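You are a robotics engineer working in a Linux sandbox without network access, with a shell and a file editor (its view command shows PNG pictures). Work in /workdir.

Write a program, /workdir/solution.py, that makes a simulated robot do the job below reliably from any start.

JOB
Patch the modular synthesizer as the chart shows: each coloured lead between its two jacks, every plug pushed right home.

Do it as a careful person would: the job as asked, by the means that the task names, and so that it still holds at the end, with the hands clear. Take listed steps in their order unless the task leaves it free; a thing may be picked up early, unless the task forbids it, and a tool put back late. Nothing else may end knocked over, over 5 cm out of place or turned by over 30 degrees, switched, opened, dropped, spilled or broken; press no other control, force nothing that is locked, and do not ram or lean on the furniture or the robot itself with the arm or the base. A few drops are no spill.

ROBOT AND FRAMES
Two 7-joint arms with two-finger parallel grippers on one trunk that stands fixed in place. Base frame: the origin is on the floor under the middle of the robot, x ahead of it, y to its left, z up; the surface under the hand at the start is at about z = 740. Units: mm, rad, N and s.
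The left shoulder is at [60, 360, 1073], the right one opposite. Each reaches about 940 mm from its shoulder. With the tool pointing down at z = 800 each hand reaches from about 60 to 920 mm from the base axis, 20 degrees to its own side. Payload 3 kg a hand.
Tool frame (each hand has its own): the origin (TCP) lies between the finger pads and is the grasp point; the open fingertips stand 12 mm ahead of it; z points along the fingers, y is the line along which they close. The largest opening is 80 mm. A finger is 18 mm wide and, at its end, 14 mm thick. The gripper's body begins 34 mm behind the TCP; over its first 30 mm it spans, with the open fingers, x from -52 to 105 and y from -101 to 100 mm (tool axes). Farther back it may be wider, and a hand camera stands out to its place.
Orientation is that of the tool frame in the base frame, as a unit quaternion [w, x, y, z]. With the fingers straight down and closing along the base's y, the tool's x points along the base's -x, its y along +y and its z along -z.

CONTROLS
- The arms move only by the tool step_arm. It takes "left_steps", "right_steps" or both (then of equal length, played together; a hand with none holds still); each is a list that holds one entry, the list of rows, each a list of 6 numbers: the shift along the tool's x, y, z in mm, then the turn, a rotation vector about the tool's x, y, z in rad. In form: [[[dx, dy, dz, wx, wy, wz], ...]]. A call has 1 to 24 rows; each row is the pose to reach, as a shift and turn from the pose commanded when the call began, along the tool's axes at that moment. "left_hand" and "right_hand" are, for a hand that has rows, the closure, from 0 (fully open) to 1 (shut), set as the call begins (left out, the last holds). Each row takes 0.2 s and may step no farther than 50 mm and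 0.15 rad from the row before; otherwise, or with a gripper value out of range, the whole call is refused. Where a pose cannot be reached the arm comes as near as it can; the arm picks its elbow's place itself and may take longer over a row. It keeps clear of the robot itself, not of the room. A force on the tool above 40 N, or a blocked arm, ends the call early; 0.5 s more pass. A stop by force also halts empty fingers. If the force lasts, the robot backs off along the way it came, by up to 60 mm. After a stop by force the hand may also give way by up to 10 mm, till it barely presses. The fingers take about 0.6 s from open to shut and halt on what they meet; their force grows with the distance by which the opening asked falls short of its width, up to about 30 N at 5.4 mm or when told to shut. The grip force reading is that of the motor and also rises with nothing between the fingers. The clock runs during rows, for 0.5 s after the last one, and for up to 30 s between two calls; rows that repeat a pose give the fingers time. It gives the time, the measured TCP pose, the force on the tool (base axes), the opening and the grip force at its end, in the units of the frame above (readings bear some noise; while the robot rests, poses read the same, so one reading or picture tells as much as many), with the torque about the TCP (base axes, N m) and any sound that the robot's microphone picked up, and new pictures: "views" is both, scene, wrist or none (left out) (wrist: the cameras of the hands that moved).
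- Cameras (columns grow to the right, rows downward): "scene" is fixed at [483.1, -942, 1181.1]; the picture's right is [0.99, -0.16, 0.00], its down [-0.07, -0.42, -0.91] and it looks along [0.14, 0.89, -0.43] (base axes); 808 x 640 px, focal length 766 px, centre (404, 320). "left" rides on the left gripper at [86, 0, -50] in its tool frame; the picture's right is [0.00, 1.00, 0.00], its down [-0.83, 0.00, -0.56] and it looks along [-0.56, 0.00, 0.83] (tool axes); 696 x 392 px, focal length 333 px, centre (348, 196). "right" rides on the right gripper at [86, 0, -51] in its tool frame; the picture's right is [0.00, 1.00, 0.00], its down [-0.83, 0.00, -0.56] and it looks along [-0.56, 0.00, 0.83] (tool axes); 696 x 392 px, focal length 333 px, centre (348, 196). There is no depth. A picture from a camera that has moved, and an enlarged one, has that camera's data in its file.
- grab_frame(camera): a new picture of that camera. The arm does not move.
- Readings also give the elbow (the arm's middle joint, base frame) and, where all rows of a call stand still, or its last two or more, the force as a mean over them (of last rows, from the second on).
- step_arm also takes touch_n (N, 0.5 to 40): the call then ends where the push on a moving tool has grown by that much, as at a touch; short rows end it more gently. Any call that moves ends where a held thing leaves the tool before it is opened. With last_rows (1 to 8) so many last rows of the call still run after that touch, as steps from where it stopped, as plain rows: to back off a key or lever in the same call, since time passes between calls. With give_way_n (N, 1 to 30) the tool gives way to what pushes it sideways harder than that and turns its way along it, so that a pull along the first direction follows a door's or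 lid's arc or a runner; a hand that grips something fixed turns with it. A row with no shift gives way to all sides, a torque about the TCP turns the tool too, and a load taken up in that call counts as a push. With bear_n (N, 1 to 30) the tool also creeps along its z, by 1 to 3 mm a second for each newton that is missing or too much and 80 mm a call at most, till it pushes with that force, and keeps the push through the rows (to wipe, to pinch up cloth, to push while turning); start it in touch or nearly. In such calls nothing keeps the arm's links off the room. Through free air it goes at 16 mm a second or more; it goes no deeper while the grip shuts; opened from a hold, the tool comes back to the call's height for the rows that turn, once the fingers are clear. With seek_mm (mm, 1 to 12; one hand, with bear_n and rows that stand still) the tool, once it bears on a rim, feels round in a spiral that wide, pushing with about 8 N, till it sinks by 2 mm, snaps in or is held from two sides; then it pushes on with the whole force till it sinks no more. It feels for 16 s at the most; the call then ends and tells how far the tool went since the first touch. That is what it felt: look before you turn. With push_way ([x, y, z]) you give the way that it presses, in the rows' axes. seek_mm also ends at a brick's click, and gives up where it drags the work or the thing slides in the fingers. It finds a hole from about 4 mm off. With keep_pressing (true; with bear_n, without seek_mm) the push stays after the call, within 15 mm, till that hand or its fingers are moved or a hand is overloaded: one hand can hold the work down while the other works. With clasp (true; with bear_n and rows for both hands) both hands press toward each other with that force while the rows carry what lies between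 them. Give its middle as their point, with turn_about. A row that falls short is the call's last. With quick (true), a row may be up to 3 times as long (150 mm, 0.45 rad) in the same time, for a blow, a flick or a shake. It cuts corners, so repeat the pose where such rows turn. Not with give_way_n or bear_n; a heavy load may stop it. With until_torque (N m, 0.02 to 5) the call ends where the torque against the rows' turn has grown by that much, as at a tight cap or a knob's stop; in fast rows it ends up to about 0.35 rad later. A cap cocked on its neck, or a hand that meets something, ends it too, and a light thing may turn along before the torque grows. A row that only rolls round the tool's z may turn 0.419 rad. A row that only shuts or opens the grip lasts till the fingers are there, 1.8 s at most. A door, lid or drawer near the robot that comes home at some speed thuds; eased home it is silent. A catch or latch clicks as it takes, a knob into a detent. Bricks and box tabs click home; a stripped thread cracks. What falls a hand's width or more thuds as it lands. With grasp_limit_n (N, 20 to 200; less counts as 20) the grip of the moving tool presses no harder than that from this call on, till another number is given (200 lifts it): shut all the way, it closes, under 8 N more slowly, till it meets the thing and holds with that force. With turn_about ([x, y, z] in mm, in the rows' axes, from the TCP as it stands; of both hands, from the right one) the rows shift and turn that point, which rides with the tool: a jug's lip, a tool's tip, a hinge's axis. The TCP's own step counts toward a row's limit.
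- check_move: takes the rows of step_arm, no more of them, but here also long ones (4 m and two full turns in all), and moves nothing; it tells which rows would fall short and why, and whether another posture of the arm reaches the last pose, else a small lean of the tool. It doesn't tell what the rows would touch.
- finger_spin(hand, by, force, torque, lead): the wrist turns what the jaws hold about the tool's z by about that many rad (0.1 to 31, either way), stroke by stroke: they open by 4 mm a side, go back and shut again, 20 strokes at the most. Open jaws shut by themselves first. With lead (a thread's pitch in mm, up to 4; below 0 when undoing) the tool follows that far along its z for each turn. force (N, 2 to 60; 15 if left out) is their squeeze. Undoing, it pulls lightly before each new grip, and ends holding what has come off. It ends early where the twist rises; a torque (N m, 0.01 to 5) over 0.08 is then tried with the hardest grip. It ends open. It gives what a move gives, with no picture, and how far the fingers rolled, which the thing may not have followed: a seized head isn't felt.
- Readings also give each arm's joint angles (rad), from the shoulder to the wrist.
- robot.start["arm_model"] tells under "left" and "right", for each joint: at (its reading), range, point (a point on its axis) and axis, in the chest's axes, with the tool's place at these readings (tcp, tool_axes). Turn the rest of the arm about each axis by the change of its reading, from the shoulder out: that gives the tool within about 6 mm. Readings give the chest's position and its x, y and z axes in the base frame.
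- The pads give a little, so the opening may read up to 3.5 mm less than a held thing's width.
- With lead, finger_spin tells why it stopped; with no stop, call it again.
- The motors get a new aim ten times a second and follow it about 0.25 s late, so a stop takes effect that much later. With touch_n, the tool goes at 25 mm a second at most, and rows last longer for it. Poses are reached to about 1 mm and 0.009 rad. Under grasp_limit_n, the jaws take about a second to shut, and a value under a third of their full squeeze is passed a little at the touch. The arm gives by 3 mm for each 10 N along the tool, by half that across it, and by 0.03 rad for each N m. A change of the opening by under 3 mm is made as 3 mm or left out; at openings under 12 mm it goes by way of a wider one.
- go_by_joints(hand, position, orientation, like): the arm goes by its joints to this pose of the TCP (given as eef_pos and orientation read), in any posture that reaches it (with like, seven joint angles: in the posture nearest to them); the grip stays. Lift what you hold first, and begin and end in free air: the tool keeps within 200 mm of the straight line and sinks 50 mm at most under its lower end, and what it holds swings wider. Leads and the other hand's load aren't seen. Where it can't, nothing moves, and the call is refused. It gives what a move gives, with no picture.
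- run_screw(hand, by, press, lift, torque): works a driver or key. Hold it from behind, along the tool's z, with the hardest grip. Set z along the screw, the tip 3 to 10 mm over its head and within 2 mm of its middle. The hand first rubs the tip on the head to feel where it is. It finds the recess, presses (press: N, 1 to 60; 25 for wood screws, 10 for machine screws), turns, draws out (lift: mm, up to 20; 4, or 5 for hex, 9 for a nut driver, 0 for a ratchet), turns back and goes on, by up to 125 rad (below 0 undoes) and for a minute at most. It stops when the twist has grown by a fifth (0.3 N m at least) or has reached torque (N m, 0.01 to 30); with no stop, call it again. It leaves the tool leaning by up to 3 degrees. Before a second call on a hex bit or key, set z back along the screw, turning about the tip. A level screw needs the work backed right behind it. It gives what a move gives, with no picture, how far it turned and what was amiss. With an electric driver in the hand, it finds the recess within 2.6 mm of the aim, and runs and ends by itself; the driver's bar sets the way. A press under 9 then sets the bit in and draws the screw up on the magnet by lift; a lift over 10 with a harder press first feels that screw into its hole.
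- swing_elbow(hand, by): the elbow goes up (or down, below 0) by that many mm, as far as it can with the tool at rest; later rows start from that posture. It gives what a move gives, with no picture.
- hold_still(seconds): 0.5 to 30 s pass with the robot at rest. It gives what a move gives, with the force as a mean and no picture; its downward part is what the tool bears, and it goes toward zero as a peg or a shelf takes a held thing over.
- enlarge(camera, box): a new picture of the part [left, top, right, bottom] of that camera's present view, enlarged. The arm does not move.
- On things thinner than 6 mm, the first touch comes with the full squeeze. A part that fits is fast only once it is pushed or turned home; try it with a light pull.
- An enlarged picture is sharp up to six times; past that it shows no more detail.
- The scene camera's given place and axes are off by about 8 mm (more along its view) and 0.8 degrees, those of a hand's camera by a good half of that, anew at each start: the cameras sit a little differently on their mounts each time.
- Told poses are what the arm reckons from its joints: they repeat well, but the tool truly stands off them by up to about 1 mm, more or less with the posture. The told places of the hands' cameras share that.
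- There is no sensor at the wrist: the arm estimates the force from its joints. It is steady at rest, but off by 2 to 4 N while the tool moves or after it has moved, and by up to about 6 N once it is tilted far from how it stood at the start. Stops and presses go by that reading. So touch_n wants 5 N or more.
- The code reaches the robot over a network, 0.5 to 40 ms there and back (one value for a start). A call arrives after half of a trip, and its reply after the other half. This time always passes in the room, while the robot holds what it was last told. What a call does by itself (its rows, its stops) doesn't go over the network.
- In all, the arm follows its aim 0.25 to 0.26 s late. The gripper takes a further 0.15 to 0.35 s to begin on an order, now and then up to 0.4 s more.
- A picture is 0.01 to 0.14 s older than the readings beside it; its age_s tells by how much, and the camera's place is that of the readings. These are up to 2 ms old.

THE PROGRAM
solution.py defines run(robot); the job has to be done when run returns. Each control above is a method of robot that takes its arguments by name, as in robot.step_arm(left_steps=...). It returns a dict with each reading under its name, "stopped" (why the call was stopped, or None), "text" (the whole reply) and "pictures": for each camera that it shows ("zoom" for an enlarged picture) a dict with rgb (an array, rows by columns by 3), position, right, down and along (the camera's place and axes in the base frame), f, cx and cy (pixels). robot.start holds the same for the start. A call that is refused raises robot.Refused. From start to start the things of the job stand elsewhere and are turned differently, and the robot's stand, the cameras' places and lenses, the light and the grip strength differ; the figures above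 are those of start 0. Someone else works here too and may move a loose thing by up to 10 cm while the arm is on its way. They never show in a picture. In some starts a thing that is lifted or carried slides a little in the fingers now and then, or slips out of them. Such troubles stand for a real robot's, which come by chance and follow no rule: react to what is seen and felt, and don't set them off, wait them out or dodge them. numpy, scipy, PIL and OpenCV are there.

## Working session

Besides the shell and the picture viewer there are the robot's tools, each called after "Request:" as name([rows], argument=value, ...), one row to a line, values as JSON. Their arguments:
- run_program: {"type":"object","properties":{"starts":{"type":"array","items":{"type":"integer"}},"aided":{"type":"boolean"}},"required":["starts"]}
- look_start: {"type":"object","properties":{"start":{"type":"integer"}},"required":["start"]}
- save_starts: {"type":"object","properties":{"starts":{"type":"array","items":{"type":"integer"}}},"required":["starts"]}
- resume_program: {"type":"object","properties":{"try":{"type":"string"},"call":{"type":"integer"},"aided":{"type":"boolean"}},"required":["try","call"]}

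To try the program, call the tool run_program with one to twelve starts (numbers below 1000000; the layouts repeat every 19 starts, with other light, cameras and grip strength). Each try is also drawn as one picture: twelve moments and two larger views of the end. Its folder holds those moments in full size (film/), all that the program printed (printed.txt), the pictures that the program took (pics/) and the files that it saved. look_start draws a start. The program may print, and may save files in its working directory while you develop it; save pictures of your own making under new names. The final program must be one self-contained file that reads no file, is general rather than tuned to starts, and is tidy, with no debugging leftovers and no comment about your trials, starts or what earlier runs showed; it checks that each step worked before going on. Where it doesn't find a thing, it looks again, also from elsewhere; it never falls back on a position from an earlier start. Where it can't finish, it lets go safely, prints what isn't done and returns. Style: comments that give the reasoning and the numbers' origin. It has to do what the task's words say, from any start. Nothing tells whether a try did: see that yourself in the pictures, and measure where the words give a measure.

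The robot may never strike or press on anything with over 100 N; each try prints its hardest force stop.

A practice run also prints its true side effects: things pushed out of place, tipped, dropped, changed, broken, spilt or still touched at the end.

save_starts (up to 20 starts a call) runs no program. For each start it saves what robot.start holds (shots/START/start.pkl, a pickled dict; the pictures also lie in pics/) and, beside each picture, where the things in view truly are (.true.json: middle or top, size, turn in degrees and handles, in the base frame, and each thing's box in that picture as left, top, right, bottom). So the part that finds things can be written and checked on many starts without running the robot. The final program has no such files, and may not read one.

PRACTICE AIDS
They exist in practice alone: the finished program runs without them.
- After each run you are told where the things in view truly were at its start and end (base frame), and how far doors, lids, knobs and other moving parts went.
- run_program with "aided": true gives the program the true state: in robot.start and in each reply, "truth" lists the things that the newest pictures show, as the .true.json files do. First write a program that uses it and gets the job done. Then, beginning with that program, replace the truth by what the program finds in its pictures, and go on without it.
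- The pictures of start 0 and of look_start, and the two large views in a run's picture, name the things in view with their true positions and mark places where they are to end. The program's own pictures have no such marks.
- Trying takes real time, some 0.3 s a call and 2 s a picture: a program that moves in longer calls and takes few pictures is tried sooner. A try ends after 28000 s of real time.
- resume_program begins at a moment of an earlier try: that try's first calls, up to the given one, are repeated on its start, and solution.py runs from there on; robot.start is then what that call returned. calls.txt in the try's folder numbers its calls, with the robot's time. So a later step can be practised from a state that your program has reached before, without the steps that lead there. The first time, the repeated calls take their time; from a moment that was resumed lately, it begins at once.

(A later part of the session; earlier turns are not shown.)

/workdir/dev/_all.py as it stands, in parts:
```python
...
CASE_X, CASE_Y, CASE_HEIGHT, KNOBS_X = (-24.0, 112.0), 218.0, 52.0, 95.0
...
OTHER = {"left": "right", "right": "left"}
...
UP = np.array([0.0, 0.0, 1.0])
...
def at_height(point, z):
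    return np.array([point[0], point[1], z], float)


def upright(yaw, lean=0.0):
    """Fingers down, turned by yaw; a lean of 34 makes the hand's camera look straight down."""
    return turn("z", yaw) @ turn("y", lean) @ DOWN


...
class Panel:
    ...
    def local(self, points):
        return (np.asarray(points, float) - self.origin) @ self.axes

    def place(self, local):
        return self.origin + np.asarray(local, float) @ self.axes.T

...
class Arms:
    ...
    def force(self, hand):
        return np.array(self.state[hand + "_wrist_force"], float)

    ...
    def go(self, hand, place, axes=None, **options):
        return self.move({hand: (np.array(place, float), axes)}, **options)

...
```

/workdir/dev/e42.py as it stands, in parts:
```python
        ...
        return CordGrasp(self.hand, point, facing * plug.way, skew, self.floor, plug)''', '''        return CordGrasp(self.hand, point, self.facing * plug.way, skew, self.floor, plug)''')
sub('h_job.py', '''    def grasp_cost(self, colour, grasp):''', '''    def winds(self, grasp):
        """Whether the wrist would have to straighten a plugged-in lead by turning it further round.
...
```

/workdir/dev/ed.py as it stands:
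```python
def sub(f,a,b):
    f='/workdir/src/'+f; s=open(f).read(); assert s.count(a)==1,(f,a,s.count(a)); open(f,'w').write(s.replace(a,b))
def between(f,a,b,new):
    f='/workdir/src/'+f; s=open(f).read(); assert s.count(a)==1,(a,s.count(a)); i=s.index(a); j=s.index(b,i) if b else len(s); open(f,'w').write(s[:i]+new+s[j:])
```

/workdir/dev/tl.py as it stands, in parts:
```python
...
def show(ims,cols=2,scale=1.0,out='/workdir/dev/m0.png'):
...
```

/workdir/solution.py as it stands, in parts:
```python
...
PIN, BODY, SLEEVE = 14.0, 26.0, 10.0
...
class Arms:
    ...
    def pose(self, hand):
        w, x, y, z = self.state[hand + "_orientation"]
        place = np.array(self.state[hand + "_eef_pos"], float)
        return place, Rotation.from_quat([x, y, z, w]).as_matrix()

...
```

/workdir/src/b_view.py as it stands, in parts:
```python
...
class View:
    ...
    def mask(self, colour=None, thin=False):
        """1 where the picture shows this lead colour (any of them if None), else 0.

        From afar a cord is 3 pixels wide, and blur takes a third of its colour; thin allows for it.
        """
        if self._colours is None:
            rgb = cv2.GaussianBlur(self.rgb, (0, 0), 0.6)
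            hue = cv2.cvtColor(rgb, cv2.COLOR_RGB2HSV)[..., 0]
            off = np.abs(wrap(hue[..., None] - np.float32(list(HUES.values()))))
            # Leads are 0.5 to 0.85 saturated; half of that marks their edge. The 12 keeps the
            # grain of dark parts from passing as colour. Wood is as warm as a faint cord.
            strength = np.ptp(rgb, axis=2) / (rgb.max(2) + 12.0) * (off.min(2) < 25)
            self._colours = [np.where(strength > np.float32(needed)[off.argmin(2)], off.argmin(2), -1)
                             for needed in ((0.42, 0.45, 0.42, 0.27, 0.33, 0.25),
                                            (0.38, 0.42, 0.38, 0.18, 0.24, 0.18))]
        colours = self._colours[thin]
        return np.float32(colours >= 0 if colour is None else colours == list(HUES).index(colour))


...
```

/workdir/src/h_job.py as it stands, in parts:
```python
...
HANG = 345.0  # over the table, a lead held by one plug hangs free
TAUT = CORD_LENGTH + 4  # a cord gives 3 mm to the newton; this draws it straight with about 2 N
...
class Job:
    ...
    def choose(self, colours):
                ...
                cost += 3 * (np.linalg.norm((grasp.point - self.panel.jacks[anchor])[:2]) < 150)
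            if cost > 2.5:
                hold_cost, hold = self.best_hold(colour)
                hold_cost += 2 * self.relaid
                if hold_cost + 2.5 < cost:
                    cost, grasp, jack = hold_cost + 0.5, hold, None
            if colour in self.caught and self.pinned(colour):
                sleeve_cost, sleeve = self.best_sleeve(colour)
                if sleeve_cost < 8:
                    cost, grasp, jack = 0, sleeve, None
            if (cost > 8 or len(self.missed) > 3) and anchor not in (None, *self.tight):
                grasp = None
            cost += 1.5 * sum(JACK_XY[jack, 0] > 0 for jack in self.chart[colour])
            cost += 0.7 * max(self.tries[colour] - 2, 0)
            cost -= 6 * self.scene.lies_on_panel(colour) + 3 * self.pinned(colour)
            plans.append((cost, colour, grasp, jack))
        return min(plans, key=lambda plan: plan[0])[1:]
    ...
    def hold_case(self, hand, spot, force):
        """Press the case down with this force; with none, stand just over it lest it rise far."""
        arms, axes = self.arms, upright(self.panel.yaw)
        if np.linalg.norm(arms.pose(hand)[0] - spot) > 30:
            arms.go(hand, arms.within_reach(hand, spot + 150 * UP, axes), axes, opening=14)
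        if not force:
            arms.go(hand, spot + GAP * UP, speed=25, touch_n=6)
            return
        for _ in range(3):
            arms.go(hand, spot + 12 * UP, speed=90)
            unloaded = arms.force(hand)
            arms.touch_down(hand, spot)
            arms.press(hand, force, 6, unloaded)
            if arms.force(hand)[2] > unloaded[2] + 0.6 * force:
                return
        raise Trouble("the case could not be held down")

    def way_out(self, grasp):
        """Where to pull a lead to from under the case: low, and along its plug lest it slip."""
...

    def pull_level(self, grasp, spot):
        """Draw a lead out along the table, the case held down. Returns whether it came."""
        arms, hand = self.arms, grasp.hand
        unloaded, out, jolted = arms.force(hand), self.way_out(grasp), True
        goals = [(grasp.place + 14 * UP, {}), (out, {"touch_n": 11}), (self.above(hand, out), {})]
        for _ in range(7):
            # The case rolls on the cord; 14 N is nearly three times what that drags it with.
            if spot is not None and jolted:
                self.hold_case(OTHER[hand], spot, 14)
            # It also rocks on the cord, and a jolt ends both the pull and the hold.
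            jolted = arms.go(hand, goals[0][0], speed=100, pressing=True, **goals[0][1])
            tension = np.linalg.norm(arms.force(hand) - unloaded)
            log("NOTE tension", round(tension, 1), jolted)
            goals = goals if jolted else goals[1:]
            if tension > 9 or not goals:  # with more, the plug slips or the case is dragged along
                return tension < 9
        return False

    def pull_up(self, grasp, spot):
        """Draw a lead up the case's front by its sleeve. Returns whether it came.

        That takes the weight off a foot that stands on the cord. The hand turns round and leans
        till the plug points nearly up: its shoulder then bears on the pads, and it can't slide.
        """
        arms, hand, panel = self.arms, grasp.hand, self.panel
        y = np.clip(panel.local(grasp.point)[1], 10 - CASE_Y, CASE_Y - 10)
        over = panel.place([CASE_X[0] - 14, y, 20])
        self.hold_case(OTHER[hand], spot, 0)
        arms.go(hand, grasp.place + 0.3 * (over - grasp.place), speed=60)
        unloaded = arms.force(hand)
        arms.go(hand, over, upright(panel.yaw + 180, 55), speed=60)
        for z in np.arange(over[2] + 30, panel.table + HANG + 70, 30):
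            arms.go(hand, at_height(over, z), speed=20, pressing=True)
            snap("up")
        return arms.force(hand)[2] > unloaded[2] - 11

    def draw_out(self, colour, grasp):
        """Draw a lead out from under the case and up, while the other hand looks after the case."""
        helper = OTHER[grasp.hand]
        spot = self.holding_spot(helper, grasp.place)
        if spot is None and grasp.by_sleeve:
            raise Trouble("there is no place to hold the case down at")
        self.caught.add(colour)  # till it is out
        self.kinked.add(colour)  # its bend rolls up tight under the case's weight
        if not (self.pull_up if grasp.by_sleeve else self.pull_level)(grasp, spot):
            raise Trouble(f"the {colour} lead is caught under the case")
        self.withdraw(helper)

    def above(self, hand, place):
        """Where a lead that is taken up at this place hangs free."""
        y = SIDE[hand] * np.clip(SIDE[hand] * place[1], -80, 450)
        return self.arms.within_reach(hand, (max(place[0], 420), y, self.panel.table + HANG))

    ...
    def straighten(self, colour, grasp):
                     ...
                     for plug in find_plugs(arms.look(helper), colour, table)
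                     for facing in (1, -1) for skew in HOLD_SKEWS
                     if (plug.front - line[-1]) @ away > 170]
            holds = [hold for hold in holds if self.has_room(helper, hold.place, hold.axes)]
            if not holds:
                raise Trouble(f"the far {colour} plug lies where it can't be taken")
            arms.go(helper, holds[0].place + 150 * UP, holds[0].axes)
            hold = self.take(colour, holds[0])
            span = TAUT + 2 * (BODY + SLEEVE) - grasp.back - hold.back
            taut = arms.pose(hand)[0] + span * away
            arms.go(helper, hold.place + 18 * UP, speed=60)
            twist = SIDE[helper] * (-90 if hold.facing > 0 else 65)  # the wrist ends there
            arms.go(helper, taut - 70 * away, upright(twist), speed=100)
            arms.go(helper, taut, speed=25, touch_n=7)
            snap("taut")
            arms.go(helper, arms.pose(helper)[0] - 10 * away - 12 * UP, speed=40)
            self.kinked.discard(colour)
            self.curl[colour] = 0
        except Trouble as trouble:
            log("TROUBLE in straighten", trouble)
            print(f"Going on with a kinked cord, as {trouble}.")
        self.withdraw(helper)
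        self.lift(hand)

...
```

View /workdir/dev/m0.png

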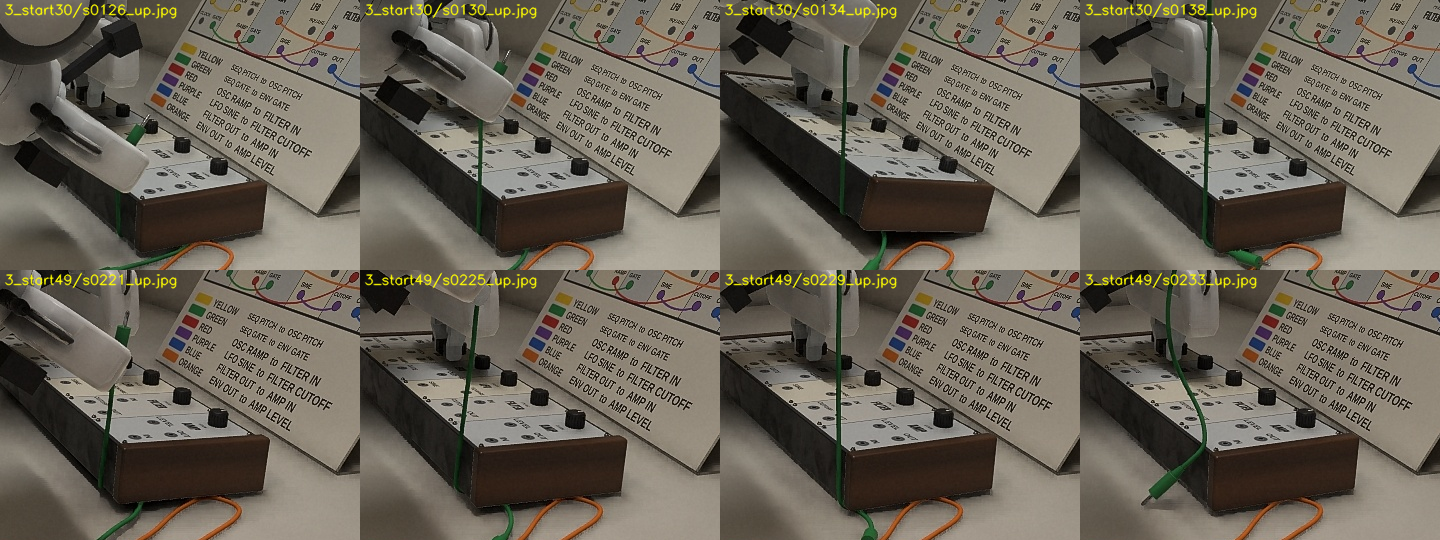

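```bash
cd /workdir/dev; python3 - <<'E'
from ed import *
f='h_job.py'
between(f,'    def pull_level(self, grasp, spot):','    def draw_out(','''    def pull_level(self, grasp, spot):
        """Draw a lead out along the table, the case held down. Returns whether it came."""
        arms, hand = self.arms, grasp.hand
        unloaded, out, jolted = arms.force(hand), self.way_out(grasp), True
        # With over 11 N, the plug would slip or the case be dragged along.
        goals = [(grasp.place + 14 * UP, {}), (out, {"touch_n": 11}), (self.above(hand, out), {})]
        for _ in range(7):
            # The case rolls on the cord; 14 N is nearly three times what that drags it with.
            if spot is not None and jolted:
                self.hold_case(OTHER[hand], spot, 14)
            # It also rocks on the cord, and a jolt to the other hand ends both pull and hold.
            jolted = arms.go(hand, goals[0][0], speed=100, pressing=True, **goals[0][1])
            if jolted and hand in arms.state["stopped"]:
                break
            goals = goals if jolted else goals[1:]
            if not goals:
                return arms.force(hand)[2] > unloaded[2] - 7
        return False

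    def pull_up(self, grasp, spot):
        """Draw a lead up the case's front by its sleeve. Returns whether it came.

        That raises a foot that stands on the cord. The hand turns round and leans till the plug
        points nearly up: its shoulder then bears on the pads, and it can't slide.
        """
        arms, hand, panel = self.arms, grasp.hand, self.panel
        y = np.clip(panel.local(grasp.point)[1], 10 - CASE_Y, CASE_Y - 10)
        over, unloaded = panel.place([CASE_X[0] - 14, y, 20]), arms.force(hand)
        self.hold_case(OTHER[hand], spot, 0)
        arms.go(hand, grasp.place + 0.3 * (over - grasp.place), speed=60)
        arms.go(hand, over, upright(panel.yaw + 180, 55), speed=60)
        for _ in range(4):
            if not arms.go(hand, at_height(over, panel.table + HANG + 60), speed=20, pressing=True):
                return arms.force(hand)[2] > unloaded[2] - 11
            self.hold_case(OTHER[hand], spot, 0)  # a jolt has made it give way
        return False

''')
sub(f,'''            arms.go(hand, spot + GAP * UP, speed=25, touch_n=6)
''','''            arms.go(hand, spot + 7 * UP, speed=25, touch_n=6)  # the front edge can then rise 20
''')
sub(f,'if sleeve_cost < 8:','if sleeve_cost < 15:')
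from tl import *
ims=[]
for run in ('043_start32','043_start57','043_start55'):
    for t in ('laid','taut','end'):
        f=sorted(glob.glob(f'/workdir/runs/{run}/s*_{t}.jpg'))[0]
        im=cv2.imread(f)[...,::-1][100:560,100:640].copy(); cv2.putText(im,f[-25:],(4,14),0,.45,(255,255,0),1,cv2.LINE_AA); ims.append(im)
show(ims,3,.85)
E
grep straighten ../runs/043_start32/log.txt | cut -c1-100
```

```text
    c56 t=99.0 straighten R p=[ 448.7 -220.8  770.6] F=[-1.  -0.3  1.9] op=10.0 q=[ 0.3  0.3  0.   2
    c58 t=102.2 straighten L p=[491.7  79.7 970.8] F=[-1.2 -0.9  1.9] op=0.0 q=[-0.1  0.4  0.7  1.9 
    v023 left straighten f=333
    c60 t=105.1 straighten L p=[492.6   5.1 902.6] F=[ 0.2 -0.4  2.1] op=0.0 q=[ 0.2  0.3  0.5  2.2 
    c71 t=119.0 straighten L p=[494.2   4.3 770.8] F=[ 0.  -0.5 -0.9] op=10.0 q=[ 0.3  0.6  0.4  2.1
    c72 t=120.9 straighten L p=[448.3  68.9 770.7] F=[ 0.8 -2.   1.3] op=10.0 q=[ 0.5  0.5  0.1  2.4
    c73 t=124.8 straighten L p=[449.3 138.9 770.7] F=[-0.2 -4.   0.9] op=10.0 q=[ 0.5  0.4  0.   2.5
    c75 t=126.2 straighten L p=[448.4 129.3 758.1] F=[ 0.5 -1.3  2.6] op=10.0 q=[ 0.5  0.4  0.   2.5
```

View /workdir/dev/m0.png

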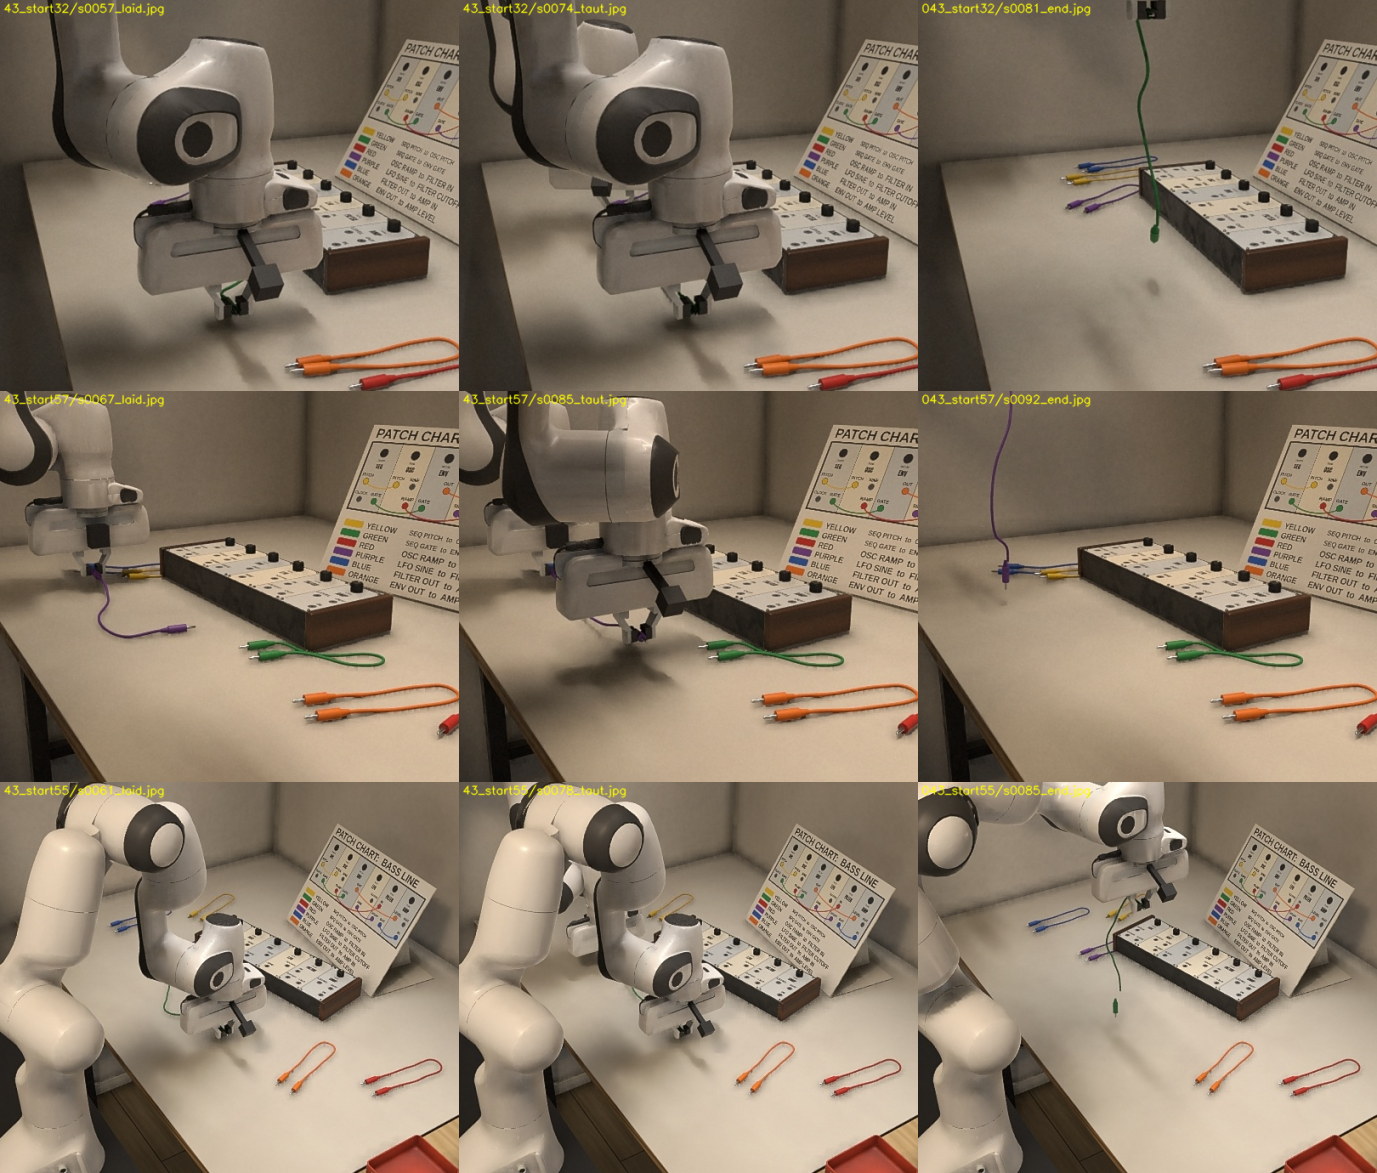

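```bash
cd /workdir/dev; python3 - <<'E'
from ed import *
f='h_job.py'
sub(f,'span = TAUT + 2 * (BODY + SLEEVE) - grasp.back - hold.back','span = TAUT + 15 + 2 * (BODY + SLEEVE) - grasp.back - hold.back  # 5 N more')
sub(f,"arms.go(helper, arms.pose(helper)[0] - 10 * away - 12 * UP, speed=40)","arms.go(helper, at_height(taut - 25 * away, table + 18), speed=40)")
sub('b_view.py','''            self._colours = [np.where(strength > np.float32(needed)[off.argmin(2)], off.argmin(2), -1)
''','''            nearest = off.argmin(2)
            self._colours = [np.where(strength > np.float32(needed)[nearest], nearest, -1)
''')
E
cd ..; cat dev/x2.py; dev/build.sh; awk 'length>100' solution.py; python3 -m pyflakes solution.py 2>&1 | head; dev/build.sh dbg x2; rm -rf dev/src_044; cp -r src dev/src_044
```

```text
for _n in ("insert",): _after(_n)
MAX_ROUNDS = 24
2017 solution.py
python3.13: No module named pyflakes
2106 solution.py
```

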